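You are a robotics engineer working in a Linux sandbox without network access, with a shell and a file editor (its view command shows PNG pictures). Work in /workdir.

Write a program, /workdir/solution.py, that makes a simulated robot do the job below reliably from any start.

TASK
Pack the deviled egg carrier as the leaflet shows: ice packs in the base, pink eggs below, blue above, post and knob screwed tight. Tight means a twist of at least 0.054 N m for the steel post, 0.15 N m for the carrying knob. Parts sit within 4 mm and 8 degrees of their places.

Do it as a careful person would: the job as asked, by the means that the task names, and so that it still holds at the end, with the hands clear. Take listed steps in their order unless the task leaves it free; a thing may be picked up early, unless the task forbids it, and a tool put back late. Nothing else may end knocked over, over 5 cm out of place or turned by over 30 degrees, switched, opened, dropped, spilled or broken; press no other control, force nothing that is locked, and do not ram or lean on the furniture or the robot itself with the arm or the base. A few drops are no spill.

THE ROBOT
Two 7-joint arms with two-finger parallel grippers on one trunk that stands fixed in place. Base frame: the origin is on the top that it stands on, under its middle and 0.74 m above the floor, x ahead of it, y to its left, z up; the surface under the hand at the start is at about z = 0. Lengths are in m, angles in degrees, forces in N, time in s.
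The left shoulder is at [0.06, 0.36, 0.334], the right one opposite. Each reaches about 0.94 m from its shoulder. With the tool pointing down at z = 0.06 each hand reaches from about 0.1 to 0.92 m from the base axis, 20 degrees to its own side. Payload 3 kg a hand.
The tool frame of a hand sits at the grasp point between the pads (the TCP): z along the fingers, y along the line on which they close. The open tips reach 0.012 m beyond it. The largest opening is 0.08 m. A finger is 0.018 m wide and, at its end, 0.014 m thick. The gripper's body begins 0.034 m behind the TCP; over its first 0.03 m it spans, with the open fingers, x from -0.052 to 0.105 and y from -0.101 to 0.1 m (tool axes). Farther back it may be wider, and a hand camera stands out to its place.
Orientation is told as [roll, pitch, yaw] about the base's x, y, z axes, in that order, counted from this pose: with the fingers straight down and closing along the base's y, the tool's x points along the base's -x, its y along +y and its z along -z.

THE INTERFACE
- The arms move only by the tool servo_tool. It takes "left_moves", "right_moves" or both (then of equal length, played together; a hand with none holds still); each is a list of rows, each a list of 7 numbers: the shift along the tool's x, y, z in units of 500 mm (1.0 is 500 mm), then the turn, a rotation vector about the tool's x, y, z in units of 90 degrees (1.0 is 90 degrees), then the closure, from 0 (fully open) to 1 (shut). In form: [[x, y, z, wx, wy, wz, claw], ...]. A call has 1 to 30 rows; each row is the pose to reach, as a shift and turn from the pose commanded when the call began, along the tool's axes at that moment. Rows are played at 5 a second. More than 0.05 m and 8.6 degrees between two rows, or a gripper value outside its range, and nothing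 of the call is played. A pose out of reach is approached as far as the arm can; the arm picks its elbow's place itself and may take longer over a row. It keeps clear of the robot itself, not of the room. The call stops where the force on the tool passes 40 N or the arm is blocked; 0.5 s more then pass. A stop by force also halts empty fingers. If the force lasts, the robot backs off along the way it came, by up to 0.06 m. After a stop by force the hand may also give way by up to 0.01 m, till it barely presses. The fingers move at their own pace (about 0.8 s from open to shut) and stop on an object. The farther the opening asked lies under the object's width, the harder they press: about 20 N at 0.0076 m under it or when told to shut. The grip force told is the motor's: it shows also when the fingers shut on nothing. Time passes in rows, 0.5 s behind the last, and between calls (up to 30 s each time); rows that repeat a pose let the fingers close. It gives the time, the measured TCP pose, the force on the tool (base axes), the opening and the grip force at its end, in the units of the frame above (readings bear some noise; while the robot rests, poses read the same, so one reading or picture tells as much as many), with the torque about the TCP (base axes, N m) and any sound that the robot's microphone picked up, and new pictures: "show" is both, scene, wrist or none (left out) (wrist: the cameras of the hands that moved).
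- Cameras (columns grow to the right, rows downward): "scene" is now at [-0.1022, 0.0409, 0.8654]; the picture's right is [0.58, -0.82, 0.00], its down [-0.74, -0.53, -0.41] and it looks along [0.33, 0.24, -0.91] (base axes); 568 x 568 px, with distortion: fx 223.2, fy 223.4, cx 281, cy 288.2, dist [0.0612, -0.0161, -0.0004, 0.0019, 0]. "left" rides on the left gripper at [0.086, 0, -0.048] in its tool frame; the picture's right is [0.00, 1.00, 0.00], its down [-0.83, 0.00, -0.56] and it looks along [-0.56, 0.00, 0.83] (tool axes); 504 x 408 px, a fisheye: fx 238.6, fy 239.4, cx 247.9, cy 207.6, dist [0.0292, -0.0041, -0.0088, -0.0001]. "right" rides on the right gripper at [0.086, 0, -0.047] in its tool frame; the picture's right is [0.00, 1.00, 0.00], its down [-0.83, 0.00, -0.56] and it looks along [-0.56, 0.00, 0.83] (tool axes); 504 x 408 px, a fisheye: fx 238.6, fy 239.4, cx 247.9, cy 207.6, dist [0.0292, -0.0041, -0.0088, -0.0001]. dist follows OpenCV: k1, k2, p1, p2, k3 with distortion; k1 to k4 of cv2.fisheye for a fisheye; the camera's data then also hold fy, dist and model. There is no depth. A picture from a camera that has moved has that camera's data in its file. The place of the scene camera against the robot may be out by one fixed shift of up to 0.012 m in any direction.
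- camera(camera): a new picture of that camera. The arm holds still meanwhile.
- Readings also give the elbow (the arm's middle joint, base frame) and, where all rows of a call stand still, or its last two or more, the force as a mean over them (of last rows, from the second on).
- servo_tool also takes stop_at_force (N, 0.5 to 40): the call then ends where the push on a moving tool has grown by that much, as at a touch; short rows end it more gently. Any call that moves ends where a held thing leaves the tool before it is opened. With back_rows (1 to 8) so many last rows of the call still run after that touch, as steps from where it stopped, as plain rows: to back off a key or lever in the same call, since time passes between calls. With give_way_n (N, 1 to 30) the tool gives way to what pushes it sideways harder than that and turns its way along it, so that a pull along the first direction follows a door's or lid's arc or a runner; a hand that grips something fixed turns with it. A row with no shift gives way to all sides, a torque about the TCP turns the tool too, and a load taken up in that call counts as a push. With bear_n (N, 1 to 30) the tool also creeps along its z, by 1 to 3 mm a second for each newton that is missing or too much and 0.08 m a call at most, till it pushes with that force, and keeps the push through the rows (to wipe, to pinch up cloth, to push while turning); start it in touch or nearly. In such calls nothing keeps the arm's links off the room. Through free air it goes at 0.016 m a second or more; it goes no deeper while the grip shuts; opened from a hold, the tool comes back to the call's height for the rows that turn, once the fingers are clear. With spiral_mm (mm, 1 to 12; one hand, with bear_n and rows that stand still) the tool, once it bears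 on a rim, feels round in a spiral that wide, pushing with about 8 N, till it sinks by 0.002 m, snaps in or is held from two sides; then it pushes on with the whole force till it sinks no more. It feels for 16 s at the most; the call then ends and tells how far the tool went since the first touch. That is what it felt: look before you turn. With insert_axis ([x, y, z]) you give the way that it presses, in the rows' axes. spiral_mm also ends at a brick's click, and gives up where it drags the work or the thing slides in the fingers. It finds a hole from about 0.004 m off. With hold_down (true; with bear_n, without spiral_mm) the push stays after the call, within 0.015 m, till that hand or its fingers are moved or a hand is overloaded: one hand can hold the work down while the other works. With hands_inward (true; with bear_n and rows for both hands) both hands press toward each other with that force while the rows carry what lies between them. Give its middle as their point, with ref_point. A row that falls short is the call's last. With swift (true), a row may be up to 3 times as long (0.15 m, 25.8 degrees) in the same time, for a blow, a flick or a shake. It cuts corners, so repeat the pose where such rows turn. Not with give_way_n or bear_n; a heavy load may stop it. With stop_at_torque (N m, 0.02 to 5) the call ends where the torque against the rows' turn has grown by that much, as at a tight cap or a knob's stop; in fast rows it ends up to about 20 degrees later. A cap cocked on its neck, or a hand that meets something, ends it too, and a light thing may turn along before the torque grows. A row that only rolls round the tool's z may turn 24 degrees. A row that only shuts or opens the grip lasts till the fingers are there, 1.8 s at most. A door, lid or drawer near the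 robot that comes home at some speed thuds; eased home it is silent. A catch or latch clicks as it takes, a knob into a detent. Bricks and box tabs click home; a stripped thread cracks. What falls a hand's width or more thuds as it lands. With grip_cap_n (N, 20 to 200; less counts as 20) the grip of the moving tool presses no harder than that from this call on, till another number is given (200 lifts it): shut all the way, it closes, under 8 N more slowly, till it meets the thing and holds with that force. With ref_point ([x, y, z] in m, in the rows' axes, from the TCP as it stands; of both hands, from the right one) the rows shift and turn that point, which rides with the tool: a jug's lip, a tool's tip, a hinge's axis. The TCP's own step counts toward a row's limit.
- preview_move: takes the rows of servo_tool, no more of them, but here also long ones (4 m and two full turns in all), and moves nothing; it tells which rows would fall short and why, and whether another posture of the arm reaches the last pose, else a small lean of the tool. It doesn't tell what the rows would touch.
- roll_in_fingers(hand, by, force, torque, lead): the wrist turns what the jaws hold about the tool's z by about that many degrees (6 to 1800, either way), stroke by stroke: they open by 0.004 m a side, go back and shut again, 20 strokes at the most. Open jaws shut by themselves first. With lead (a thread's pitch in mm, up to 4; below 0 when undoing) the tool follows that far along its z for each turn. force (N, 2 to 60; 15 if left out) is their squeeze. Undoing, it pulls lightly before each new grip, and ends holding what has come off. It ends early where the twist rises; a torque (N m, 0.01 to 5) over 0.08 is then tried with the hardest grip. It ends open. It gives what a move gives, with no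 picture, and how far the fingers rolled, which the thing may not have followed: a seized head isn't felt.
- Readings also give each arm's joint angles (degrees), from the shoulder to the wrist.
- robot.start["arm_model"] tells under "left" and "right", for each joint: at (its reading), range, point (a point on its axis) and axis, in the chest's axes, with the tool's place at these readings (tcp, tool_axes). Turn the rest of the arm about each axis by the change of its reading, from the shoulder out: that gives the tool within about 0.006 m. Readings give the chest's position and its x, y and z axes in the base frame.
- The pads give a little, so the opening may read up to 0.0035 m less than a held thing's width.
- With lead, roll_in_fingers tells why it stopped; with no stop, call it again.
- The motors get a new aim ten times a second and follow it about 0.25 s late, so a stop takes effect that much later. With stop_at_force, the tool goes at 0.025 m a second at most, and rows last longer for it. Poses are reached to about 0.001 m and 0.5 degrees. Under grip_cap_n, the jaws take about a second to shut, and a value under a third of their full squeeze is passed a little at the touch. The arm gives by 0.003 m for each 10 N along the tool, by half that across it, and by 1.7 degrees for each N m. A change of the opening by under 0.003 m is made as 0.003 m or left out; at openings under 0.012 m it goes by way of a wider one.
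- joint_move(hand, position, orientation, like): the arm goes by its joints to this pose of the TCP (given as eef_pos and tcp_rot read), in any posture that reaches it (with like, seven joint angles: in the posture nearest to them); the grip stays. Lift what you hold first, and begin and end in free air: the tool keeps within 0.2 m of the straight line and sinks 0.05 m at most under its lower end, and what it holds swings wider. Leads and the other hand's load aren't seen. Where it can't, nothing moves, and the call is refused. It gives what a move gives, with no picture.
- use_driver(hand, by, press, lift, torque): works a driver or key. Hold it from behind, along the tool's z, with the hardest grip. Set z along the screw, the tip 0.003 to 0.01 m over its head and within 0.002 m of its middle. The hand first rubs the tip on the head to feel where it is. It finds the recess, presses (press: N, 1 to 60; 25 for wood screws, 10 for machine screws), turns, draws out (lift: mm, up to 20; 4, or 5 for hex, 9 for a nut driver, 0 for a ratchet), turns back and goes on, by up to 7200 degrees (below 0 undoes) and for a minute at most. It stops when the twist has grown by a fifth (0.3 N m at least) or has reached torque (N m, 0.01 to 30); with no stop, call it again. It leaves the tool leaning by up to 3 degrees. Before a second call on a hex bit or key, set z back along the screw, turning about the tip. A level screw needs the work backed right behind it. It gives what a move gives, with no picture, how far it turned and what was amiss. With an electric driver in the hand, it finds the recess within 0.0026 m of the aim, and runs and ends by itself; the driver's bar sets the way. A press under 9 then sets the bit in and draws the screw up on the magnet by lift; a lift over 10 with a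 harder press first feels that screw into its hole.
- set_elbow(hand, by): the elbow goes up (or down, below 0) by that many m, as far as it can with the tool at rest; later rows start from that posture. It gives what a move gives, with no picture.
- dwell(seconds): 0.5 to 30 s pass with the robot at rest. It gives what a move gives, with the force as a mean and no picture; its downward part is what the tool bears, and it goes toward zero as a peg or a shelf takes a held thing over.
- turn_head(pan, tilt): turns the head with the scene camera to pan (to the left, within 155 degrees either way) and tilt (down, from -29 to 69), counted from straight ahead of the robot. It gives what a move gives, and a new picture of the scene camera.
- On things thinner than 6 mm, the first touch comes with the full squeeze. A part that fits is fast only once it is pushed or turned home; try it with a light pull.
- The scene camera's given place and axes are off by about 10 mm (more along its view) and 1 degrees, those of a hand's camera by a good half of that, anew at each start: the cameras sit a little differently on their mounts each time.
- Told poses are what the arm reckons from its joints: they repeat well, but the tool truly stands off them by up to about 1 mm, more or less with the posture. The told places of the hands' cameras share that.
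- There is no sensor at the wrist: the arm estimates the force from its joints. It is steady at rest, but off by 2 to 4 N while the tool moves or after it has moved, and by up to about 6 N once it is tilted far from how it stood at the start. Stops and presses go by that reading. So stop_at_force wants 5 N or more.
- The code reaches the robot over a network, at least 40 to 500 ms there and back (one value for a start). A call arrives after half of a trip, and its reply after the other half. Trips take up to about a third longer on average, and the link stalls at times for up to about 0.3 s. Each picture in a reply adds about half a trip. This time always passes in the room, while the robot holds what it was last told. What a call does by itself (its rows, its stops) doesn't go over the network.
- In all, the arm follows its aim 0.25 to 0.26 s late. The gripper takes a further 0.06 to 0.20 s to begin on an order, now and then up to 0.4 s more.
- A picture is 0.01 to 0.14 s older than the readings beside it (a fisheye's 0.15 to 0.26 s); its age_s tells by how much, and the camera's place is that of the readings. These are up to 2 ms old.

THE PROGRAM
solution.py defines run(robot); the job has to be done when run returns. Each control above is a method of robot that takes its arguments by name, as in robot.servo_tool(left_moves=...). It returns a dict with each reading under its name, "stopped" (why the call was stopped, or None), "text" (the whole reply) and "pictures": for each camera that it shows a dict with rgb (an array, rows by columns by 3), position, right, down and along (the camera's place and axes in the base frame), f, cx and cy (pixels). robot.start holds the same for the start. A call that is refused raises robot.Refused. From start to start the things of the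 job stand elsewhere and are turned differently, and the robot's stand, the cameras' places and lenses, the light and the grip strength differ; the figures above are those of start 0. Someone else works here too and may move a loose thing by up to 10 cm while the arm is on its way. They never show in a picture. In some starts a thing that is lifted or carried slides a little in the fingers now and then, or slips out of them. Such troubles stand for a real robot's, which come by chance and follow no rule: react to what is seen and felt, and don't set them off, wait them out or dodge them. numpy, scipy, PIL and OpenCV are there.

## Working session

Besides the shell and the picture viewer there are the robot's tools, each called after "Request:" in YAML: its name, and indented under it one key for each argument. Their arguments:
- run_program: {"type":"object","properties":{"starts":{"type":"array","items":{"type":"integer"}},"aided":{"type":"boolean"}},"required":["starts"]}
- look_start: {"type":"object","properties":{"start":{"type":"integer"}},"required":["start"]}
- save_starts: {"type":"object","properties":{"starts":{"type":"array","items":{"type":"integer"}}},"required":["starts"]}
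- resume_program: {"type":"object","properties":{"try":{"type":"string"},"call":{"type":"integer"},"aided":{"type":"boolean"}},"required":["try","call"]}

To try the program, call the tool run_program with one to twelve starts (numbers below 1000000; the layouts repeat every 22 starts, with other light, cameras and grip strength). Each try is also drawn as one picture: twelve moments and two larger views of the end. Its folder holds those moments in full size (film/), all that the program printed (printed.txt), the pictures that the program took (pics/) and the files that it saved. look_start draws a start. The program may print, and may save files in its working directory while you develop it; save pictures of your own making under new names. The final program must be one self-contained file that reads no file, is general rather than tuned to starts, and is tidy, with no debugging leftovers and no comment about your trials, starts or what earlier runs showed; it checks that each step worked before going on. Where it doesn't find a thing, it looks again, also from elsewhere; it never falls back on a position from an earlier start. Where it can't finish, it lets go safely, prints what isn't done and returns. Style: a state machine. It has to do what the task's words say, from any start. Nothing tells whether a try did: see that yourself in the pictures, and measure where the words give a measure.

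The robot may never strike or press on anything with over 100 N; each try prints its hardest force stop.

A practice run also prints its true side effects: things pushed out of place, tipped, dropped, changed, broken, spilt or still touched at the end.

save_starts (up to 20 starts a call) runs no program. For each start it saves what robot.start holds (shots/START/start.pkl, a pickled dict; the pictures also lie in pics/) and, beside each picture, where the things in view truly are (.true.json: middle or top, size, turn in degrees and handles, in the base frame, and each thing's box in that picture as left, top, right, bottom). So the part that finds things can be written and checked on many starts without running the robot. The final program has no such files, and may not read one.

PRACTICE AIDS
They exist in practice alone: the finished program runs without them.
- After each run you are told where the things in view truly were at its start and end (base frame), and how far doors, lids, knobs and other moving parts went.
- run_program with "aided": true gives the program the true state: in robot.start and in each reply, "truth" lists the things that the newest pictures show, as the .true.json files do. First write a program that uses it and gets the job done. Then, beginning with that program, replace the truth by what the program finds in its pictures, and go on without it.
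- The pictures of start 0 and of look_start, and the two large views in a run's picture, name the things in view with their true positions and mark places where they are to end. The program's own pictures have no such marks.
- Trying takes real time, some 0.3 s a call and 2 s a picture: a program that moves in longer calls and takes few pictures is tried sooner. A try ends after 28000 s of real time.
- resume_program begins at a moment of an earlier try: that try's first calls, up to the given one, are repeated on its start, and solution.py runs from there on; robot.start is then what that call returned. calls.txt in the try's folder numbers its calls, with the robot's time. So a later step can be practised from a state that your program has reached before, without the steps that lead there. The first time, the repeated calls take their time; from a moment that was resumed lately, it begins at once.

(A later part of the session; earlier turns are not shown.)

```bash
cd /workdir && cat src/g_table.py src/h_plan.py
```

```text
# ---------------------------------------------------------------------------------------------------------------------
# What is known about the table
# ---------------------------------------------------------------------------------------------------------------------

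STOCK = {BASE: 1, TRAY: 2, COVER: 1, PACK: 2, KNOB: 1, PINK: 4, BLUE: 4, BOARD: 1, BLOCK: 1}
POST_IN_BLOCK = pose(z=.004)


@dataclass(eq=False)
class Thing:
    kind: Kind
    frame: np.ndarray


class Table:
    """The walls, the things that lie loose, and the stack: the carrier's base with all that is packed on it."""

    def __init__(self, walls):
        self.walls = walls
        self.stands, self.clutter, self.loose, self.stack = [], [], [], []

    @property
    def base(self):
        return self.stack[0]

    def things(self, without=()):
        return [thing for thing in self.loose + self.stack if thing not in without]

    def lying(self, kind):
        return [thing for thing in self.loose if thing.kind is kind]

    def boxes(self, without=()):
        filled = [each for thing in self.things(without) for each in boxes_of(thing.kind, thing.frame)]
        return self.stands + self.clutter + filled

    def note(self, thing, frame):
        """Takes note of a thing's new pose. The stack moves as one."""
        change = frame @ np.linalg.inv(thing.frame)
        for each in self.stack if thing in self.stack else [thing]:
            each.frame = change @ each.frame

    def level_at(self, frame):
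        """The height of what a small thing stands on: the board or the table."""
        boards = [boxes_of(BOARD, board.frame)[0] for board in self.lying(BOARD)]
        return max([0.] + [each[6] for each in boards if plan_distance(frame[:3, 3], np.array(each))[0] < 0])


def level(frame, height=None):
    return pose(frame[0, 3], frame[1, 3], frame[2, 3] if height is None else height, yaw_of(frame))


def hidden_by(things):
    """A test of which points a view cannot see for the things in front of them."""
    def hidden(view, points):
        lines = points[:, None] + np.linspace(0, 1, 50)[:, None] ** 1.5 * (view.place - points)[:, None]
        out = np.zeros(len(points), bool)
        for thing in things:
            own = carried(np.linalg.inv(thing.frame), lines)
            if np.linalg.norm(own, axis=-1).min() < .15:
                for half_x, half_y, top, corner in thing.kind.tiers:
                    inside = plan_distance(own, np.array([0, 0, 0, half_x, half_y, corner]))[0] < .002
                    inside &= (own[..., 2] > -.002) & (own[..., 2] < top + .002)
                    out |= inside.any(1) & ~inside[:, 0]
        return out
    return hidden


def sighted(thing, views, table, doubt=FLAT, pivot=SAME):
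    """A thing's pose as some views show it, or None if it is not where it is thought to be.

    The doubt is counted along the axes of a pivot, which is a pose in the thing's frame.
    """
    back = np.linalg.inv(pivot)
    pieces = [(carried(back, points), look, roughness) for points, look, roughness in thing.kind.outlines]
    frame, agreement, count = fit(pieces, thing.frame @ pivot, views, doubt, hidden=hidden_by(table.things([thing])))
    return frame @ back if agreement > .35 and count > 10 else None


def find_stack(views, table):
    """Finds the partly packed carrier again: where it was, or else by its topmost broad part. Tells if it did."""
    top = [thing for thing in table.stack if thing.kind in (BASE, TRAY, COVER)][-1]
    xs, ys = (np.arange(middle - .25, middle + .25, CELL) for middle in top.frame[:2, 3])
    for guess in [top.frame] + [frame for frame, _ in candidates(top.kind, views, xs, ys, 3, top.frame[2, 3])]:
        was = top.frame
        table.note(top, pose(*guess[:3, 3], yaw_of(was) + wrapped(yaw_of(guess) - yaw_of(was), 180)))
        frame = sighted(table.base, views_of(views, guess), table)
        if frame is not None:
            table.note(table.base, frame)
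            return True
        table.note(top, was)
    return False


def settled(egg, views, table):
    """An egg's pose, set flat on what it stands on unless it clearly leans."""
    if tilt_of(egg.frame) > 14:
        return egg.frame
    return fit(egg.kind.outlines, level(egg.frame, table.level_at(egg.frame)), views_of(views, egg.frame), FLAT)[0]


def take_stock(views, table):
    """Finds all that is not yet packed, and what else is in the way. Gives the kinds of which some are missing."""
    xs, ys = np.arange(-.05, table.walls[0], CELL), np.arange(-.55, table.walls[1], CELL)
    table.stands, table.clutter, table.loose = find_stands(views, table.walls), [], []
    missing = [BASE] if table.stack and not find_stack(views, table) else []
    for kind, count in STOCK.items():
        count -= sum(thing.kind is kind for thing in table.stack)
        taken = ROBOT_FEET + (table.stands if kind is BOARD else table.boxes(table.lying(BOARD)))
        found = [Thing(kind, frame) for frame in find(kind, views, xs, ys, count, taken)] if count else []
        (table.stack if kind is BASE else table.loose).extend(found)
        if len(found) < count:
            missing.append(kind)
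    for egg in table.lying(PINK) + table.lying(BLUE):
        egg.frame = settled(egg, views, table)
    if not any(thing.kind is POST for thing in table.stack):
        table.loose += [Thing(POST, block.frame @ POST_IN_BLOCK) for block in table.lying(BLOCK)]
    table.clutter = find_clutter(views, table.walls, ROBOT_FEET + table.boxes())
    return missing


# ---------------------------------------------------------------------------------------------------------------------
# Planning: which hand takes a thing how, and by way of which spot
# ---------------------------------------------------------------------------------------------------------------------

HOVER = .075
AWKWARD = 4.5


@dataclass(frozen=True, eq=False)
class Grip:
    tool: np.ndarray  # the tool's pose in the thing's frame
    width: float
    cost: float


@dataclass(frozen=True, eq=False)
class Handling:
    grips: list
    play: float            # how much wider than the thing the fingers open to take it
    release: float         # how much wider they open to let it go
    rise: float = .04      # the straight lift that takes it clear
    tips: tuple = (SAME,)  # poses, from how it lies, into which the closing fingers may tip it


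def grips(height, yaws, leans, width, along=0., cost=0.):
    return [Grip(pose(along, 0, height, yaw) @ DOWN @ pose(pitch=lean), width, cost + (lean / 40) ** 2 + (lean < 0) / 2)
            for yaw in yaws for lean in leans]


def egg_grips(yaw):
    width = np.hypot(.054 * np.sin(np.radians(yaw)), .041 * np.cos(np.radians(yaw)))
    cost = 1.2 * abs(np.sin(np.radians(2 * yaw))) + .7 * abs(np.sin(np.radians(yaw)))
    return [grip for height, extra in ((.02, 0), (.023, .6))
            for grip in grips(height, [yaw], (0, 15, 30, 45, -15), width, cost=cost + extra)]


def tipped(roll):
    """An ice pack tipped about one of its long lower edges."""
    edge = -np.sign(roll) * .011
    return pose(y=edge, z=.001) @ pose(roll=roll) @ pose(y=-edge)


ALL_ROUND = range(0, 360, 15)
EGG_HANDLING = Handling([grip for yaw in ALL_ROUND for grip in egg_grips(yaw)], .013, .007)
HANDLING = {
    BASE: Handling(grips(.025, [yaw + 90 for yaw in ALL_ROUND if abs(wrapped(yaw, 180)) < 50], (0, 10, 20), .024),
                   .016, .014, .045),
    PACK: Handling([grip for along in (-.026, .026) for grip in grips(.022, (0, 180), (0, 15, -15), .0293, along)],
                   .016, .005, tips=(SAME, tipped(12), tipped(-12), tipped(20), tipped(-20))),
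    TRAY: Handling(grips(.04, ALL_ROUND, (0, 12, 24, -12), .0215), .02, .012),
    PINK: EGG_HANDLING,
    BLUE: EGG_HANDLING,
    POST: Handling(grips(.099, ALL_ROUND, (0, 15, 30, 45, -15), .0113), .022, .018, .05),
    COVER: Handling(grips(.1065, ALL_ROUND, (0,), .0338) + grips(.1085, ALL_ROUND, (12, -12), .0338, cost=1), .02, .016),
    KNOB: Handling(grips(.025, ALL_ROUND, (0, 12, 24, -12), .0367), .018, .014),
}


@dataclass(frozen=True, eq=False)
class Goal:
    frames: list           # poses, all as good, at which a thing may be let go
    rise: float = .04      # from how far above it is lowered
    inside: tuple = ()     # things into which the fingers reach
    upright: bool = False  # whether the tool has to point straight down


@dataclass(frozen=True, eq=False)
class Landing:
    """A tool pose at a thing, with the postures before and after: drawn back empty, and raised with the load."""
    tool: np.ndarray
    hover: np.ndarray
    raised: np.ndarray
    cost: float


@dataclass(frozen=True, eq=False)
class Plan:
    hand: str
    thing: Thing
    grip: Grip
    goal: Goal
    take: Landing
    put: Landing
    cost: float


def load_balls(kind, in_tool):
    """Small balls spread through a held thing, in the tool's frame."""
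    points = []
    for half_x, half_y, top, corner in kind.tiers:
        steps = [np.linspace(-half, half, 2 * int(half / .03) + 3) for half in (half_x - .003, half_y - .003)]
        grid = np.array(list(itertools.product(*steps, np.linspace(.004, top - .003, int(top / .04) + 2))))
        points.append(grid[plan_distance(grid, np.array([0, 0, 0, half_x, half_y, corner]))[0] < 0])
    points = carried(in_tool, np.vstack(points))
    return np.column_stack([points, np.full(len(points), .0035)])


def carrier_box(frame, grown=0.):
    """The room that the carrier takes while it is packed."""
    return box(frame, .079 + grown, .071 + grown, .105, .004 + grown)


def unease(hand, places):
    """How far places on the table lie outside the ring in which an arm works well with the tool upright."""
    reach = np.linalg.norm(np.asarray(places)[..., :2] - SHOULDER[hand][:2], axis=-1)
    return (.36 - reach).clip(0) + (reach - .68).clip(0)


def estimates(space, tools, openings, rise):
    """For tool poses, a lower bound of the cost of landing there: infinite where the hand or the reach forbids it."""
    tracks = np.stack([tools @ pose(z=-back) for back in (0, .02, .045, HOVER)]
                      + [shifted(tools, (0, 0, rise * share)) for share in (.4, 1)], 1)
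    shapes = np.array([hand_shape(opening) for opening in openings])[:, None]
    costs = np.full(len(tools), np.inf)
    for i in np.flatnonzero(space.tool_gap(tracks[:, :1], shapes)[:, 0] > 0):
        options = postures(space.hand, tools[i])
        if len(options) and (gap := space.tool_gap(tracks[i], shapes[i]).min()) > 0:
            costs[i] = strain(options).min() + 2 * max(0., 1 - gap / .007) ** 2
    return costs


def landings(space, tool, rise, estimate):
    """A few unlike ways for the arm to land at a tool pose."""
    found, options = [], space.free_postures(tool)
    least = strain(postures(space.hand, tool)).min()
    for _ in range(8):
        if not len(options) or len(found) > 2:
            break
        joints, unlike = options[0], 10
        ends = [nearest_posture(space.hand, end, joints, 45) for end in (tool @ pose(z=-HOVER), shifted(tool, (0, 0, rise)))]
        if all(end is not None for end in ends):
            gap = space.arm_gap(link_frames(space.hand, [joints, *ends])).min()
            if gap > 0:
                found.append(Landing(tool, *ends, estimate + strain([joints, *ends]).max() - least + max(0., 1 - gap / .02)))
                unlike = 60
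        options = options[np.abs(options - joints).max(1) > unlike]
    return found


@dataclass(eq=False)
class Take:
    """One way to take a thing up. The arm's postures are only worked out once they are wanted."""
    space: Space
    grip: Grip
    tool: np.ndarray
    rise: float
    estimate: float

    @cached_property
    def landings(self):
        return landings(self.space, self.tool, self.rise, self.estimate)


def easiest(takes):
    """The way to take a thing that costs least once the arm's postures are worked out, and that cost."""
    best = None, np.inf
    for take in takes:
        if take.estimate < best[1] - .2:
            best = min([best] + [(take, landing.cost) for landing in take.landings], key=lambda each: each[1])
    return best


class Planner:
    def __init__(self, table, parked):
        self.table, self.parked = table, parked

    def space(self, hand, without=(), extra=(), **options):
        return Space(hand, self.table.walls, [*self.table.boxes(without), *extra], self.parked[OTHER[hand]], **options)

    def loaded_space(self, hand, thing, in_tool, opening):
        return self.space(hand, self.riders(thing), opening=opening, load=load_balls(thing.kind, in_tool),
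                          load_up=in_tool[:3, 2])

    def riders(self, thing):
        return self.table.stack if thing in self.table.stack else [thing]

    def takes(self, thing, extra=()):
        """The ways to take a thing up, the likeliest first."""
        handling, found = HANDLING[thing.kind], []
        ways = list(itertools.product(handling.grips, handling.tips))
        tools = np.array([thing.frame @ tip @ grip.tool for grip, tip in ways])
        for hand in HANDS:
            space = self.space(hand, self.riders(thing), extra)
            costs = estimates(space, tools, [grip.width + handling.play for grip, _ in ways], handling.rise)
            found += [Take(space, grip, tool, handling.rise, cost + grip.cost + tilt_of(tip) / 15)
                      for cost, (grip, tip), tool in zip(costs, ways, tools) if cost < np.inf]
        return sorted(found, key=lambda take: take.estimate)

    def direct(self, thing, goal, takes, joints=None, limit=np.inf):
        """The cheapest plan to bring a thing to a goal in one grip. Given the arms' joints, the routes are checked.

        The search works out a take, then a tool pose at the goal, then the routes, always where the cost is least.
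        """
        spaces = {hand: self.space(hand, [*self.riders(thing), *goal.inside]) for hand in HANDS}
        order, routes = itertools.count(), 0
        queue = [(take.estimate, next(order), take) for take in takes if not goal.upright or tilt_of(take.grip.tool) < 1]
        while queue and queue[0][0] < limit and routes < 6 and next(order) < 2500:
            item = heapq.heappop(queue)[2]
            if isinstance(item, Plan):
                if joints is None or self.has_routes(item, joints[item.hand]):
                    return item
                routes += 1
            elif isinstance(item, Take):
                tools = np.array(goal.frames) @ item.grip.tool
                openings = [item.grip.width + HANDLING[thing.kind].release] * len(tools)
                costs = estimates(spaces[item.space.hand], tools, openings, goal.rise) if item.landings else ()
                for cost, tool in sorted(zip(costs, tools), key=lambda each: each[0])[:4]:
                    heapq.heappush(queue, (item.landings[0].cost + cost, next(order), (item, tool, cost)))
            else:
                take, tool, cost = item
                for up, down in itertools.product(take.landings, landings(spaces[take.space.hand], tool, goal.rise, cost)):
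                    change = np.abs(up.raised - down.raised)
                    if change[:6].max() < 130:
                        plan = Plan(take.space.hand, thing, take.grip, goal, up, down, up.cost + down.cost + change.max() / 300)
                        heapq.heappush(queue, (plan.cost, next(order), plan))
        return None

    def has_routes(self, plan, joints):
        empty = self.space(plan.hand, opening=plan.grip.width + HANDLING[plan.thing.kind].play)
        loaded = self.loaded_space(plan.hand, plan.thing, np.linalg.inv(plan.grip.tool), plan.grip.width)
        return bool(loaded.route(plan.take.raised, plan.put.raised) and empty.route(joints, plan.take.hover))

    def free_spots(self, thing, hands, kept_free):
        """Poses on the bare table where a thing has room, within easy reach of some hands; the best first."""
        boxes = np.array(ROBOT_FEET + self.table.boxes([thing]) + list(kept_free))
        places = table_grid(np.arange(.1, self.table.walls[0] - .12, .015), np.arange(-.3, self.table.walls[1] - .08, .015))
        places, spots = places.reshape(-1, 3), []
        for yaw in (0, 45, 90, 135) if thing.kind.turns else (0,):
            underside = load_balls(thing.kind, pose(yaw=yaw))
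            underside = underside[underside[:, 2] == underside[:, 2].min()]
            gaps = box_gap(np.pad(places, ((0, 0), (0, 1)))[:, None] + underside, boxes)
            costs = 15 * sum(unease(hand, places) for hand in hands) - 25 * gaps + np.linalg.norm(places - thing.frame[:3, 3], axis=1)
            costs[gaps < .01] = np.inf
            for _ in range(6):
                best = np.argmin(costs)
                if costs[best] < np.inf:
                    spots.append((costs[best], pose(*places[best], yaw)))
                    costs[np.linalg.norm(places - places[best], axis=1) < .05] = np.inf
        return [frame for _, frame in sorted(spots, key=lambda spot: spot[0])]

    def by_way_of_spot(self, thing, goal, takes, joints, kept_free, limit=np.inf):
        """The plan that sets a thing down on a spot from which it gets to its goal well, or None."""
        take = easiest(takes)[0]
        if not take or thing.kind in (BASE, POST):
            return None
        hands = {take.space.hand, min(HANDS, key=lambda hand: unease(hand, goal.frames[0][:3, 3]))}
        best, lying, found = None, thing.frame, 0
        for spot in self.free_spots(thing, hands, kept_free)[:16]:
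            frames = [spot @ turn @ tip for tip in HANDLING[thing.kind].tips[:3]
                      for turn in ([SAME, HALF_TURN] if thing.kind.turns else [pose(yaw=yaw) for yaw in ALL_ROUND[::2]])]
            first = self.direct(thing, Goal(frames), takes, joints, limit - 1)
            if first:
                thing.frame = spot
                second = self.direct(thing, goal, self.takes(thing), limit=limit - first.cost)
                thing.frame = lying
                if second:
                    best, limit, found = first, first.cost + second.cost, found + 1
            if found > 1:
                break
        return best

    def for_turning(self, thing):
        """The hand, the upright grip and the landing that leave the most room to turn a packed part about its axis."""
        handling, found = HANDLING[thing.kind], []
        upright = [grip for grip in handling.grips if tilt_of(grip.tool) < 1]
        tools = np.array([thing.frame @ pose(z=.004) @ grip.tool for grip in upright])
        for hand in HANDS:
            space = self.space(hand, [thing])
            costs = estimates(space, tools, [grip.width + handling.play for grip in upright], handling.rise)
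            for grip, tool, cost in zip(upright, tools, costs):
                for landing in landings(space, tool, handling.rise, cost) if cost < np.inf else ():
                    off_middle = abs(landing.hover[6] - (JOINT_LOW[6] + JOINT_HIGH[6]) / 2)
                    found.append((landing.cost + off_middle / 60 + 30 * unease(hand, tool[:3, 3]), hand, grip, landing))
        if not found:
            raise Trouble(f'no hand gets at the {thing.kind.name} to turn it')
        return min(found, key=lambda each: each[0])[1:]

    def toward(self, things, goal, joints):
        """The next move that brings one of some like things to a goal or nearer to it, or None."""
        takes = {thing: self.takes(thing) for thing in things}
        things = sorted((thing for thing in things if takes[thing]), key=lambda thing: takes[thing][0].estimate)
        best, kept_free = None, [carrier_box(self.table.base.frame, .03)]
        for thing in things:
            best = self.direct(thing, goal, takes[thing], joints, best.cost - .5 if best else np.inf) or best
        for thing in things if not best or best.cost > AWKWARD else ():
            first = self.by_way_of_spot(thing, goal, takes[thing], joints, kept_free, best.cost if best else np.inf)
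            if first:
                return first
        return best
```

```bash
cd /workdir && cat src/i_steps.py dev/rec.py dev/calls.py dev/data.py dev/mod.py; ls runs | tail -20; ls runs/027_start0 runs/027_start0/pics | head -40
```

```text
# ---------------------------------------------------------------------------------------------------------------------
# The leaflet's steps, and where on the table to do them
# ---------------------------------------------------------------------------------------------------------------------

@dataclass(frozen=True, eq=False)
class Step:
    name: str
    kind: Kind
    guide: int          # the part of the stack, counted from the base, on which its seats are given
    seats: tuple        # the poses on that part at which it may be at home
    drop: np.ndarray    # its pose, from the seat, when it is let go
    rise: float         # from how far above that it is lowered
    slack: float        # how far short of that it may stop and still be let go


def egg_steps(kind, tray):
    return [Step(kind.name, kind, tray, (pose(x, y, .003),), pose(z=.003), .045, .004)
            for x, y in itertools.product((.039, -.039), (.036, -.036))]


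SMALL_PARTS = (PACK, TRAY, PINK, BLUE, KNOB)
LOWER_TRAY, UPPER_TRAY, LID = 3, 9, 14
PACK_STEP = Step('ice pack', PACK, 0, (pose(0, .035, .006), pose(0, -.035, .006, 180)), pose(0, .0008, .0039, roll=15), .05, .007)
STEPS = [PACK_STEP, PACK_STEP,
         Step('lower tray', TRAY, 0, (pose(z=.028),), SAME, .045, .009),
         *egg_steps(PINK, LOWER_TRAY),
         Step('post', POST, LOWER_TRAY, (pose(z=-.008),), pose(z=.004), .062, .012),
         Step('upper tray', TRAY, 0, (pose(z=.07),), pose(z=.002), .09, .064),
         *egg_steps(BLUE, UPPER_TRAY),
         Step('cover', COVER, 0, (pose(z=.024),), SAME, .135, .004),
         Step('knob', KNOB, LID, (pose(z=.107),), pose(z=.008), .035, .005)]


def free_seats(step, table):
    seats = [table.stack[step.guide].frame @ seat for seat in step.seats]
    return [seat for seat in seats if not any(thing.kind is PACK is step.kind and apart(thing.frame, seat) < .02 for thing in table.stack)]


def goal_of(step, table):
    turns = [SAME, HALF_TURN] if step.kind.turns else [pose(yaw=yaw) for yaw in ALL_ROUND[::2]]
    return Goal([seat @ step.drop @ turn for seat in free_seats(step, table) for turn in turns], step.rise,
                table.stack[:1] if step.kind is PACK else (), step.kind is KNOB)


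def room_at(frames, boxes):
    """How far the carrier would stand from any of some boxes, at each of some poses."""
    points = carried(frames, table_grid(np.linspace(-.079, .079, 9), np.linspace(-.071, .071, 9)).reshape(-1, 3))
    return plan_distance(points[:, :, None], np.array(boxes))[0].min((1, 2))


def work_places(table):
    """Poses at which the arms can pack the carrier with the tool upright, once small things are cleared; best first."""
    base = table.base.frame
    places = table_grid(np.arange(.15, table.walls[0] - .25, .01), np.arange(-.2, table.walls[1] - .2, .01)).reshape(-1, 3)
    places = np.vstack([base[:3, 3], places[np.linalg.norm(places - base[:3, 3], axis=1) < .25]])
    frames = np.tile(pose(yaw=90 * round(yaw_of(base) / 90)), (len(places), 1, 1))
    frames[0], frames[1:, :3, 3] = base, places[1:]
    uneasy = np.array([unease(hand, places) for hand in HANDS])
    costs = np.linalg.norm(places - places[0], axis=1) + 40 * uneasy.min(0)
    costs[1:] += 1
    near = [each for each in table.clutter if np.hypot(*(each[:2] - base[:2, 3])) < .4]
    room = room_at(frames, ROBOT_FEET + table.stands + near)
    costs[room < np.where(np.arange(len(room)), .035, .025)] = np.inf
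    for thing in table.loose:
        room = room_at(frames, boxes_of(thing.kind, thing.frame))
        room[0] += .02
        if thing.kind in SMALL_PARTS:
            costs += (room < .006) * (3. if thing.kind is TRAY else .7) + 10 * (.025 - room).clip(0, .019)
        else:
            costs[room < (.004 if thing.kind is BOARD else .05)] = np.inf
        far = np.array([[np.linalg.norm((thing.frame[:3, 3] - SHOULDER[hand])[:2]) > .74] for hand in HANDS])
        costs += .5 * np.maximum(far, (uneasy / .06).clip(0, 1)).min(0)
    return [frames[i] for i in np.argsort(costs)[:30] if costs[i] < np.inf]


def making_room(planner, joints):
    """The next move that gets the base to a good place to work at, or None if there is nothing to gain.

    Things that lie on that place, or that the packed carrier would shut in, are set aside first.
    """
    table = planner.table
    for place in work_places(table)[::6]:
        room, moved = [carrier_box(place)], apart(place, table.base.frame) > 0
        for thing in [thing for thing in table.loose if thing.kind in SMALL_PARTS]:
            gap = room_at(place[None], boxes_of(thing.kind, thing.frame))[0]
            in_the_way = moved and gap < .006
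            if in_the_way or (gap < .06 and easiest(planner.takes(thing, room))[1] > 3):
                above = Goal([shifted(place, (0, 0, .11))])
                plan = planner.by_way_of_spot(thing, above, planner.takes(thing), joints, [carrier_box(place, .05)])
                if plan:
                    return plan
                if in_the_way:
                    break
        else:
            if not moved:
                return None
            plan = planner.direct(table.base, Goal([place, place @ HALF_TURN], .045), planner.takes(table.base), joints)
            if plan:
                return plan
    return None


def next_move(planner, joints):
    """The next move of the job, and the step that it completes, if any."""
    table = planner.table
    step = STEPS[len(table.stack) - 1]
    astray = [thing for thing in table.lying(step.kind) if apart(thing.frame, table.base.frame) < .07]
    goal = goal_of(step, table)
    plan = making_room(planner, joints) if len(table.stack) == LOWER_TRAY and not astray else None
    plan = plan or planner.toward(astray or table.lying(step.kind), goal, joints)
    if not plan and step.kind is PACK:
        plan = making_room(planner, joints)
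    return plan, step if plan and plan.goal is goal else None


class Recorder:
    """Development only: logs every call and reply, and every close fit."""
    def __init__(self, robot):
        import time
        self.r, self.start, self.Refused, self.log, self.t0, self.clock = robot, robot.start, robot.Refused, [('start', {}, robot.start)], time.time(), time.time
        self.fits, self.notes = [], []
    def __getattr__(self, name):
        def call(**k):
            try:
                reply = getattr(self.r, name)(**k)
            except self.Refused as e:
                self.log.append((name, k, str(e))); self.notes.append((len(self.log) - 1, 'refused ' + str(e)[:150])); raise
            self.log.append((name, k, reply)); return reply
        return call
    def save(self, packer):
        import pickle, time
        cams = {n: (c.fix, c.wood) for n, c in packer.rig.cameras.items()}
        pickle.dump(self.log, open('log.pkl', 'wb')); pickle.dump(dict(fits=self.fits, notes=self.notes, cams=cams), open('dev.pkl', 'wb'))
        open('notes.txt', 'w').write('\n'.join(f'{i:4d} {n}' for i, n in self.notes) + '\n')
        print('calls', len(self.log), 'real', round(self.clock() - self.t0), 'cpu', round(time.process_time()))


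def run(robot):
    import sys, traceback
    rec = Recorder(robot); packer = Packer(rec); G = globals(); plain = G['sighted']; look = packer.rig.look
    def looked(name):
        view = look(name); view.index = len(rec.log) - 1; return view
    def logged(thing, views, table, doubt=FLAT, pivot=SAME):
        out = plain(thing, views, table, doubt, pivot)
        f = sys._getframe(1); f = f.f_back if f.f_code.co_name == 'look_for' else f
        rec.fits.append(dict(state=f.f_code.co_name, step=len(table.stack), held=packer.holding and packer.plan.thing is thing, kind=thing.kind.name, guess=thing.frame.copy(), views=[getattr(v, 'index', None) for v in views], doubt=doubt, pivot=pivot, out=out,
                             others=[(t.kind.name, t.frame.copy()) for t in table.things([thing])]))
        return out
    def say(words):
        rec.notes.append((len(rec.log) - 1, f'{packer.rig.state["time"]:5.0f} s  {words}'))
        if words.startswith(('trouble', 'not ', 'the carrier')): print(rec.notes[-1][1][:110])
    chosen = G['next_move']
    def moved(planner, joints):
        p, step = chosen(planner, joints)
        if p: say(f'PLAN {p.hand} {p.thing.kind.name} at {p.thing.frame[:3, 3].round(3)} lean {tilt_of(p.take.tool):.0f} width {p.grip.width:.3f} cost {p.cost:.1f} ' + ('' if step else f'to {p.put.tool[:2, 3].round(3)}'))
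        return p, step
    packer.rig.look, G['sighted'], packer.say, G['next_move'] = looked, logged, say, moved
    try:
        packer.run()
    except Exception:
        rec.notes.append((len(rec.log) - 1, traceback.format_exc())); print(traceback.format_exc()[-600:])
    finally:
        rec.save(packer)
import sys; sys.path.insert(0,'/workdir/dev')
from mod import *
def rundir(a): return sorted(glob.glob(f'/workdir/runs/*{a}'))[-1]
def getlog(a): return pickle.load(open(rundir(a)+'/log.pkl','rb'))
def show(log,a,b):
    h='left'
    for i in range(a,min(b+1,len(log))):
        n,k,r=log[i]
        if isinstance(r,str): print(i,n,'REFUSED',r[:200]); continue
        if n=='camera': print(i,'cam'); continue
        h=k.get('hand') or (k.get('camera') if k.get('camera') in HANDS else None) or ('left' if 'left_moves' in k else 'right' if 'right_moves' in k else h)
        ex=''
        if n=='servo_tool': m=k[h+'_moves']; ex=f"{len(m)}r {np.round(np.array(m[-1][:3])*500).astype(int).tolist()} w{(1-m[-1][6])*80:.0f} "+' '.join(f'{x[:4]}{y}' for x,y in k.items() if 'moves' not in x)
        g=lambda key:r[h+'_'+key]
        print(i,f"{r['time']:.0f}",n[:5],h[0],ex,'p',np.round(np.array(g('eef_pos'))*1000,1).tolist(),g('tcp_rot'),'F',g('ft_force'),f"w{g('gripper_width')*1000:.1f} g{g('grip_force')}",(r['stopped'] or '')[:70] if r.get('stopped') else '',[x[:80] for x in r['text'].split('\n') if not x.startswith(('left','right','chest','head','time','taken','hardest','stops so','stopped')) and x.strip()] or '')
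if __name__=='__main__': show(getlog(sys.argv[1]),int(sys.argv[2]),int(sys.argv[3]))
import sys; sys.path.insert(0,'/workdir/dev')
from mod import *
class Fake:
    Refused=Exception
    def __init__(s,start): s.start=start
def load(run):
    """rig, list of (hand, view, truth) for every camera call, merged truth"""
    log=pickle.load(open(f'/workdir/runs/{run}/log.pkl','rb')); rig=Rig(Fake(log[0][2])); out=[]; T={}
    first=[rig.view_of(h,log[0][2]['pictures'][h]) for h in HANDS]
    for name,k,r in log:
        if isinstance(r,str): continue
        rig.state.update(r)
        if name=='camera':
            v=rig.view_of(k['camera'],r['pictures'][k['camera']]); v.hand=k['camera']; v.truth=r.get('truth'); v.tool=rig.tool(v.hand) if v.hand in HANDS else None; v.t=rig.state['time']; out.append(v)
            for t in r.get('truth') or []: T[(t['name'],tuple(np.round(t['centre'],2)))]=t
    return rig,first,out,list(T.values())
RUNS=sorted(os.path.basename(os.path.dirname(f)) for f in glob.glob('/workdir/runs/02[456]*/log.pkl'))
def ready(run):
    rig,first,V,T=load(run); f=f'/workdir/runs/{run}/fix.pkl'; S=[v for v in V if v.tool[2,3]>.24]
    if not os.path.exists(f):
        calibrate(S); pickle.dump({h:rig.cameras[h].fix for h in HANDS},open(f,'wb'))
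    for h,x in pickle.load(open(f,'rb')).items(): rig.cameras[h].fix=x
    for v in V+first: v.aim()
    learn_wood(S)
    return rig,S,[v for v in V if v.tool[2,3]<=.24],T
KINDS={'carrier base':BASE,'ice pack':PACK,'egg tray':TRAY,'pink deviled egg':PINK,'blue deviled egg':BLUE,'steel post':POST,'clear cover':COVER,'carrying knob':KNOB,'wooden block':BLOCK,'serving board':BOARD}
def tpose(t): return pose(*t['centre'][:2],t['foot_top_z'][0],t['yaw'])
def overlay(v,pieces,F,scale=4,pad=14,size=380):
    P=[outline(v,carried(F,p))[0] for p,*_ in pieces]; uv=v.project(np.vstack(P)); lo=uv.min(0)-pad; hi=uv.max(0)+pad; scale=size/(hi-lo).max(); c=(lo+hi)/2
    M=np.array([[scale,0,size/2-c[0]*scale],[0,scale,size/2-c[1]*scale]]); im=cv2.warpAffine(v.rgb,M,(size,size),flags=cv2.INTER_CUBIC)
    im=np.uint8(255*(im/max(np.percentile(im,99),1)).clip(0,1)**.8)
    for p in uv: cv2.circle(im,tuple(np.int32((M@np.r_[p,1])*16)),20,(255,0,0),-1,cv2.LINE_AA,4)
    return im
"""Concatenate src modules and exec them: from mod import *"""
import glob,sys,pickle,time,json,os
_src=''.join(open(f).read() for f in sorted(glob.glob('/workdir/src/*.py')))
open('/tmp/joined.py','w').write(_src)
exec(compile(_src,'/tmp/joined.py','exec'))
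np.set_printoptions(precision=3,suppress=True,linewidth=180)
def sheet(ims,out='/workdir/v/a.png',cols=2):
    ims=[np.dstack([i]*3) if i.ndim==2 else i for i in ims]
    h=max(i.shape[0] for i in ims); w=max(i.shape[1] for i in ims); cols=min(cols,len(ims)); rows=-(-len(ims)//cols)
    o=np.zeros((h*rows,w*cols,3),np.uint8)
    for k,i in enumerate(ims): o[k//cols*h:k//cols*h+i.shape[0],k%cols*w:k%cols*w+i.shape[1]]=i
    cv2.imwrite(out,o[...,::-1])
def start_of(s): return pickle.load(open(f'/workdir/shots/{s}/start.pkl','rb'))
025_start12
025_start13
025_start15
025_start19
025_start2
025_start3
025_start5
025_start8
025_start9
026_start10
026_start11
026_start14
026_start16
026_start18
026_start20
026_start21
026_start4
026_start6
027_start0
027_start7
runs/027_start0:
calls.txt
dev.pkl
film
film.png
log.pkl
notes.txt
pics
printed.txt
solution.py

runs/027_start0/pics:
000_left.json
000_left.png
000_right.json
000_right.png
000_scene.json
000_scene.png
006_left.json
006_left.png
008_left.json
008_left.png
011_left.json
011_left.png
013_left.json
013_left.png
016_left.json
016_left.png
018_left.json
018_left.png
022_right.json
022_right.png
025_right.json
025_right.png
027_right.json
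027_right.png
030_right.json
030_right.png
032_right.json
032_right.png
```

```bash
cd /workdir && cat runs/027_start0/notes.txt; echo; cat runs/027_start7/notes.txt; echo; python3 dev/calls.py 027_start7 150 200
```

```text
  28    45 s  PLAN left ice pack at [ 0.469  0.419 -0.   ] lean 0 width 0.029 cost 3.8 
  34    64 s  trouble in take: the fingers met something on their way down
  62   108 s  PLAN left ice pack at [ 0.47   0.419 -0.   ] lean 0 width 0.029 cost 3.0 
  76   141 s  ice pack let go 2.3 mm short
  77   141 s     off by [1.5 0.3 0.5] mm, turned 2.5, tilted 1.1
  77   141 s  PLAN left ice pack at [ 0.415  0.417 -0.   ] lean 15 width 0.029 cost 2.7 
  92   166 s  ice pack let go -0.0 mm short
  93   166 s     off by [-5.  -0.5 -0.2] mm, turned -1.0, tilted 1.5
  93   166 s  PLAN left blue egg at [0.42  0.536 0.   ] lean 0 width 0.054 cost 1.3 to [0.475 0.765]
 101   178 s  trouble in take: the lift was stopped: stopped in row 1 (left hand): the held thing left the tool; the commanded pose is now the measured one
 133   228 s  PLAN left blue egg at [0.421 0.536 0.   ] lean 0 width 0.054 cost 1.3 to [0.535 0.735]
 143   250 s  trouble in take: the lift was stopped: stopped in row 1 (left hand): the held thing left the tool; the commanded pose is now the measured one
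 175   301 s  PLAN left blue egg at [ 0.421  0.534 -0.   ] lean 0 width 0.054 cost 1.5 to [0.535 0.735]
 193   334 s  blue egg (moved) let go 0.3 mm short
 194   334 s  PLAN left base at [ 0.301  0.433 -0.   ] lean 20 width 0.024 cost 0.6 to [0.41 0.45]
 200   342 s  trouble in take: the fingers met something on their way down
 227   386 s  PLAN left base at [ 0.301  0.433 -0.001] lean 20 width 0.024 cost 0.6 to [0.41 0.45]
 232   400 s  trouble in take: the fingers met something on their way down
 259   443 s  PLAN left base at [ 0.302  0.432 -0.001] lean 20 width 0.024 cost 0.5 to [0.41 0.45]
 264   458 s  trouble in take: the fingers met something on their way down
 291   502 s  PLAN left base at [ 0.302  0.432 -0.001] lean 20 width 0.024 cost 0.6 to [0.41 0.45]
 296   517 s  trouble in take: the fingers met something on their way down
 296   517 s  not done: lower tray, pink egg, pink egg, pink egg, pink egg, post, upper tray, blue egg, blue egg, blue egg, blue egg, cover, knob

  27    45 s  PLAN right ice pack at [ 0.133  0.12  -0.   ] lean 15 width 0.029 cost 1.1 
  42    77 s  ice pack let go 1.6 mm short
  43    77 s     off by [-0.2 -1.2  0.3] mm, turned 0.1, tilted 1.0
  43    77 s  PLAN right ice pack at [ 0.474  0.146 -0.   ] lean 12 width 0.029 cost 1.7 
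  58    99 s  ice pack let go 2.1 mm short
  59    99 s     off by [-7.2 -1.7  1.4] mm, turned -1.3, tilted 0.8
  59    99 s  PLAN left pink egg at [0.417 0.252 0.008] lean 46 width 0.053 cost 2.7 to [0.475 0.18 ]
  77   132 s  pink egg (moved) let go -0.1 mm short
  78   132 s  PLAN left blue egg at [0.151 0.248 0.   ] lean 45 width 0.054 cost 3.9 to [ 0.145 -0.015]
  86   148 s  trouble in take: the blue egg has slipped out of the fingers
 114   196 s  PLAN left blue egg at [0.152 0.247 0.   ] lean 45 width 0.054 cost 3.8 to [ 0.145 -0.015]
 134   236 s  blue egg (moved) let go -0.0 mm short
 135   236 s  PLAN right tray at [ 0.433 -0.043  0.001] lean 0 width 0.021 cost 0.2 
 155   271 s  lower tray let go 4.2 mm short
 156   271 s     off by [ 0.5 -0.3  3.9] mm, turned -0.6, tilted 1.8
 156   271 s  PLAN right pink egg at [0.41  0.096 0.   ] lean 0 width 0.041 cost 0.8 
 172   298 s  pink egg let go 1.4 mm short
 173   298 s     off by [0.7 1.3 1.6] mm, turned -0.4, tilted 2.2
 173   298 s  PLAN left pink egg at [ 0.475  0.179 -0.   ] lean 0 width 0.041 cost 0.7 
 189   326 s  pink egg let go 1.6 mm short
 190   326 s     off by [-1.4  0.7  0.2] mm, turned -1.3, tilted 3.9
 190   326 s  PLAN left pink egg at [ 0.423  0.519 -0.   ] lean 0 width 0.041 cost 1.4 
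 197   339 s  trouble in take: the pink egg has slipped out of the fingers
 224   387 s  not found: pink egg
 251   438 s  not found: pink egg
 278   490 s  not found: pink egg
 278   490 s  PLAN left pink egg at [ 0.31   0.496 -0.   ] lean 15 width 0.054 cost 2.7 
 295   526 s  pink egg let go 0.4 mm short
 296   526 s     off by [ 0.1 -0.8  1.2] mm, turned -1.1, tilted 1.0
 296   526 s  trouble in choose: no way is found to bring the pink egg to its place
 323   573 s  PLAN right pink egg at [0.422 0.33  0.009] lean 0 width 0.054 cost 1.4 
 339   604 s  pink egg let go -0.1 mm short
 340   604 s     off by [-0.1 -0.4  0.2] mm, turned 0.7, tilted 0.4
 340   604 s  PLAN right post at [ 0.262 -0.171  0.004] lean 15 width 0.011 cost 0.5 
 354   628 s  post let go 1.0 mm short
 361   686 s     None
 364   723 s     the twist at the wrist rose to the torque asked for
 368   729 s  post turned tight, twist 0.37 N m
 371   733 s  PLAN right tray at [ 0.269 -0.036  0.001] lean 12 width 0.021 cost 1.4 
 381   749 s  trouble in put: the base is not where it was
 415   808 s  PLAN right tray at [ 0.269 -0.037  0.001] lean 12 width 0.021 cost 1.4 
 425   828 s  trouble in put: the base is not where it was
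 460   890 s  PLAN right tray at [ 0.269 -0.037  0.001] lean 12 width 0.021 cost 1.4 
 470   910 s  trouble in put: the base is not where it was
 505   971 s  PLAN right tray at [ 0.268 -0.037  0.001] lean 12 width 0.021 cost 1.4 
 515   991 s  trouble in put: the base is not where it was
 550  1052 s  PLAN right tray at [ 0.268 -0.037  0.001] lean 12 width 0.021 cost 1.4 
 560  1072 s  trouble in put: the base is not where it was
 594  1133 s  PLAN right tray at [ 0.267 -0.037  0.001] lean 12 width 0.021 cost 1.4 
 604  1154 s  trouble in put: the base is not where it was
 604  1154 s  not done: upper tray, blue egg, blue egg, blue egg, blue egg, cover, knob

150 cam
151 264 servo r 1r [1, 0, 0] w0  p [296.7, 143.8, 112.7] [0.1, 0.0, 60.6] F [0.4, 0.0, -2.0] w21.0 g32.0  
152 267 servo r 4r [1, 0, 48] w0 stop7.0 p [296.0, 142.9, 71.6] [-0.1, 0.0, 60.6] F [0.0, -0.7, -1.2] w20.8 g31.6 stopped in row 4 (right hand): the force on the tool changed by as muc 
153 268 servo r 1r [0, 0, 0] w34  p [296.0, 142.8, 71.6] [-0.1, 0.0, 60.7] F [0.6, -0.8, -1.3] w33.8 g0.0  
154 270 servo r 4r [0, 0, -30] w34  p [296.1, 143.3, 101.2] [-0.1, 0.0, 60.7] F [-0.2, -1.0, -1.0] w33.8 g0.0  
155 271 joint r  p [295.6, 143.0, 147.3] [-0.1, -0.1, 60.6] F [0.1, -3.0, -2.4] w33.8 g0.1  
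156 cam
157 274 servo r 1r [0, 0, 0] w54  p [295.6, 143.1, 147.1] [-0.1, 0.0, 60.7] F [0.1, -3.1, -2.4] w53.8 g0.1  
158 278 joint r  p [410.5, 96.0, 95.3] [0.0, -0.2, 149.9] F [-2.2, -1.4, -1.2] w53.8 g0.0  
159 cam
160 279 joint r  p [410.0, 96.9, 55.6] [0.0, -0.1, 151.2] F [-1.0, -1.7, -1.2] w53.8 g0.0  
161 281 servo r 3r [0, 1, 36] w54 stop7.0 p [408.5, 96.6, 20.1] [-0.1, -0.2, 151.2] F [1.5, -1.3, -2.8] w53.8 g0.0  
162 283 servo r 1r [0, 0, 0] w35 grip30.0 p [408.5, 96.4, 20.2] [-0.1, -0.2, 151.2] F [1.6, -1.2, -2.7] w35.5 g2.6  
163 284 servo r 1r [0, 0, 0] w32 grip30.0 p [408.5, 96.4, 20.2] [-0.1, -0.2, 151.2] F [1.5, -1.4, -2.7] w31.7 g6.9 stopped in row 1 (right hand): the held thing left the tool; the comma 
164 286 servo r 5r [0, 0, -40] w32  p [408.1, 97.0, 59.5] [-0.1, -0.2, 151.2] F [0.7, -1.0, -0.6] w31.7 g6.9  
165 287 joint r  p [407.6, 97.2, 210.2] [-0.1, -0.1, 151.2] F [-0.5, -1.5, -4.9] w31.7 g7.1  
166 290 joint r  p [260.6, 183.2, 99.4] [0.0, 0.0, 89.7] F [0.4, 0.2, -1.7] w31.7 g7.1  
167 cam
168 292 servo r 1r [2, -1, 2] w32  p [261.8, 181.2, 97.0] [0.1, -0.5, 89.9] F [-1.7, 1.1, -3.0] w31.7 g7.6  
169 294 servo r 3r [0, 0, 45] w32 stop7.0 p [261.6, 181.5, 53.8] [0.1, -0.4, 89.3] F [-1.8, 0.3, -0.4] w31.7 g7.1  
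170 295 servo r 1r [0, 0, 0] w48  p [261.8, 180.9, 51.8] [0.1, -0.4, 89.3] F [-0.8, -0.2, -0.5] w47.7 g0.1  
171 297 servo r 3r [0, 0, -30] w48  p [261.7, 180.9, 82.9] [0.1, -0.4, 89.3] F [0.1, 0.4, -5.7] w47.7 g0.0  
172 298 joint r  p [262.0, 180.8, 126.9] [0.1, -0.4, 89.3] F [-0.9, -0.3, -3.4] w47.7 g0.0  
173 cam
174 302 joint r  p [560.1, -136.0, 380.7] [-0.4, 0.2, 44.6] F [-1.0, -0.6, -2.3] w47.7 g0.1  
175 305 joint r  p [419.8, -499.5, 600.2] [0.3, -0.2, 0.0] F [-0.2, 0.2, -1.0] w47.7 g0.1  
176 306 servo l 1r [0, 0, 0] w54  p [419.9, 330.1, 600.0] [0.1, 0.0, -0.1] F [-0.7, -0.5, -0.6] w54.2 g0.2  
177 309 joint l  p [475.7, 179.3, 94.6] [0.0, -0.1, -34.1] F [0.7, 0.2, 0.5] w54.2 g0.0  
178 cam
179 310 joint l  p [475.9, 179.6, 54.6] [0.0, -0.1, -35.5] F [-0.5, 1.1, 1.8] w54.2 g0.1  
180 313 servo l 3r [1, 0, 35] w54 stop7.0 p [475.5, 181.1, 20.1] [0.0, 0.0, -36.0] F [0.1, 0.3, 0.6] w54.2 g0.0  
181 314 servo l 1r [0, 0, 0] w35 grip30.0 p [475.6, 181.3, 20.8] [-0.1, -0.1, -36.0] F [0.5, 0.6, 3.5] w34.2 g3.2 stopped in row 1 (left hand): the held thing left the tool; the comman 
182 316 servo l 5r [0, 0, -40] w35  p [475.0, 181.1, 60.4] [0.0, -0.1, -36.0] F [0.2, 0.8, 0.0] w34.2 g2.8  
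183 318 joint l  p [334.4, 182.4, 98.0] [0.1, -0.1, -89.8] F [0.5, -0.2, 0.7] w34.2 g3.2  
184 cam
185 319 servo l 1r [-1, 1, 0] w35  p [335.7, 181.1, 98.1] [0.0, 0.0, -89.1] F [0.4, 0.3, -0.1] w34.2 g3.1  
186 322 servo l 4r [0, -1, 45] w35 stop7.0 p [334.3, 180.4, 54.5] [0.0, -0.1, -89.2] F [-0.6, 1.5, 3.7] w34.2 g2.7  
187 323 servo l 1r [0, 0, 0] w48  p [334.4, 180.5, 53.3] [0.0, -0.1, -88.7] F [-0.4, 0.6, 0.6] w48.3 g0.1  
188 325 servo l 4r [0, 0, -30] w48  p [334.3, 180.5, 82.6] [0.0, -0.1, -88.7] F [0.8, 0.5, 0.6] w48.3 g0.0  
189 326 joint l  p [333.8, 180.6, 128.2] [0.1, -0.1, -88.7] F [0.1, 0.1, -0.6] w48.3 g0.2  
190 cam
191 328 servo l 1r [0, 0, 0] w54  p [333.9, 180.5, 127.9] [0.0, -0.1, -88.7] F [0.1, 0.2, -0.5] w54.4 g0.1  
192 332 joint l  p [423.2, 519.2, 95.3] [-0.2, -0.1, 62.1] F [-0.2, -0.6, 0.0] w54.4 g0.0  
193 cam
194 333 joint l  p [423.0, 519.5, 55.0] [-0.1, 0.1, 61.0] F [-0.1, 0.3, 1.1] w54.4 g0.0  
195 336 servo l 3r [0, 0, 35] w54 stop7.0 p [422.1, 519.8, 20.0] [-0.1, 0.0, 61.1] F [-0.4, 0.6, 0.2] w54.4 g0.0  
196 337 servo l 1r [0, 0, 0] w35 grip30.0 p [421.9, 519.7, 19.9] [-0.1, 0.0, 60.6] F [-0.6, 0.3, 0.9] w29.4 g12.4 stopped in row 1 (left hand): the held thing left the tool; the comman 
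197 339 servo l 5r [0, 0, -40] w35  p [421.6, 519.4, 59.5] [-0.1, 0.0, 60.5] F [0.9, 0.2, 0.0] w35.1 g1.0  
198 341 servo l 3r [0, 0, -30] w35 stop14.0 p [421.6, 519.4, 89.9] [-0.1, 0.0, 60.6] F [0.6, -0.3, -0.6] w35.1 g1.3  
199 344 joint l  p [419.5, 329.8, 600.0] [-0.2, 0.0, -0.1] F [0.9, 0.6, -0.2] w35.1 g0.9  
200 346 joint l  p [231.5, 399.7, 313.4] [-0.2, 31.7, 12.8] F [1.7, 0.2, 0.2] w35.1 g0.9  
```

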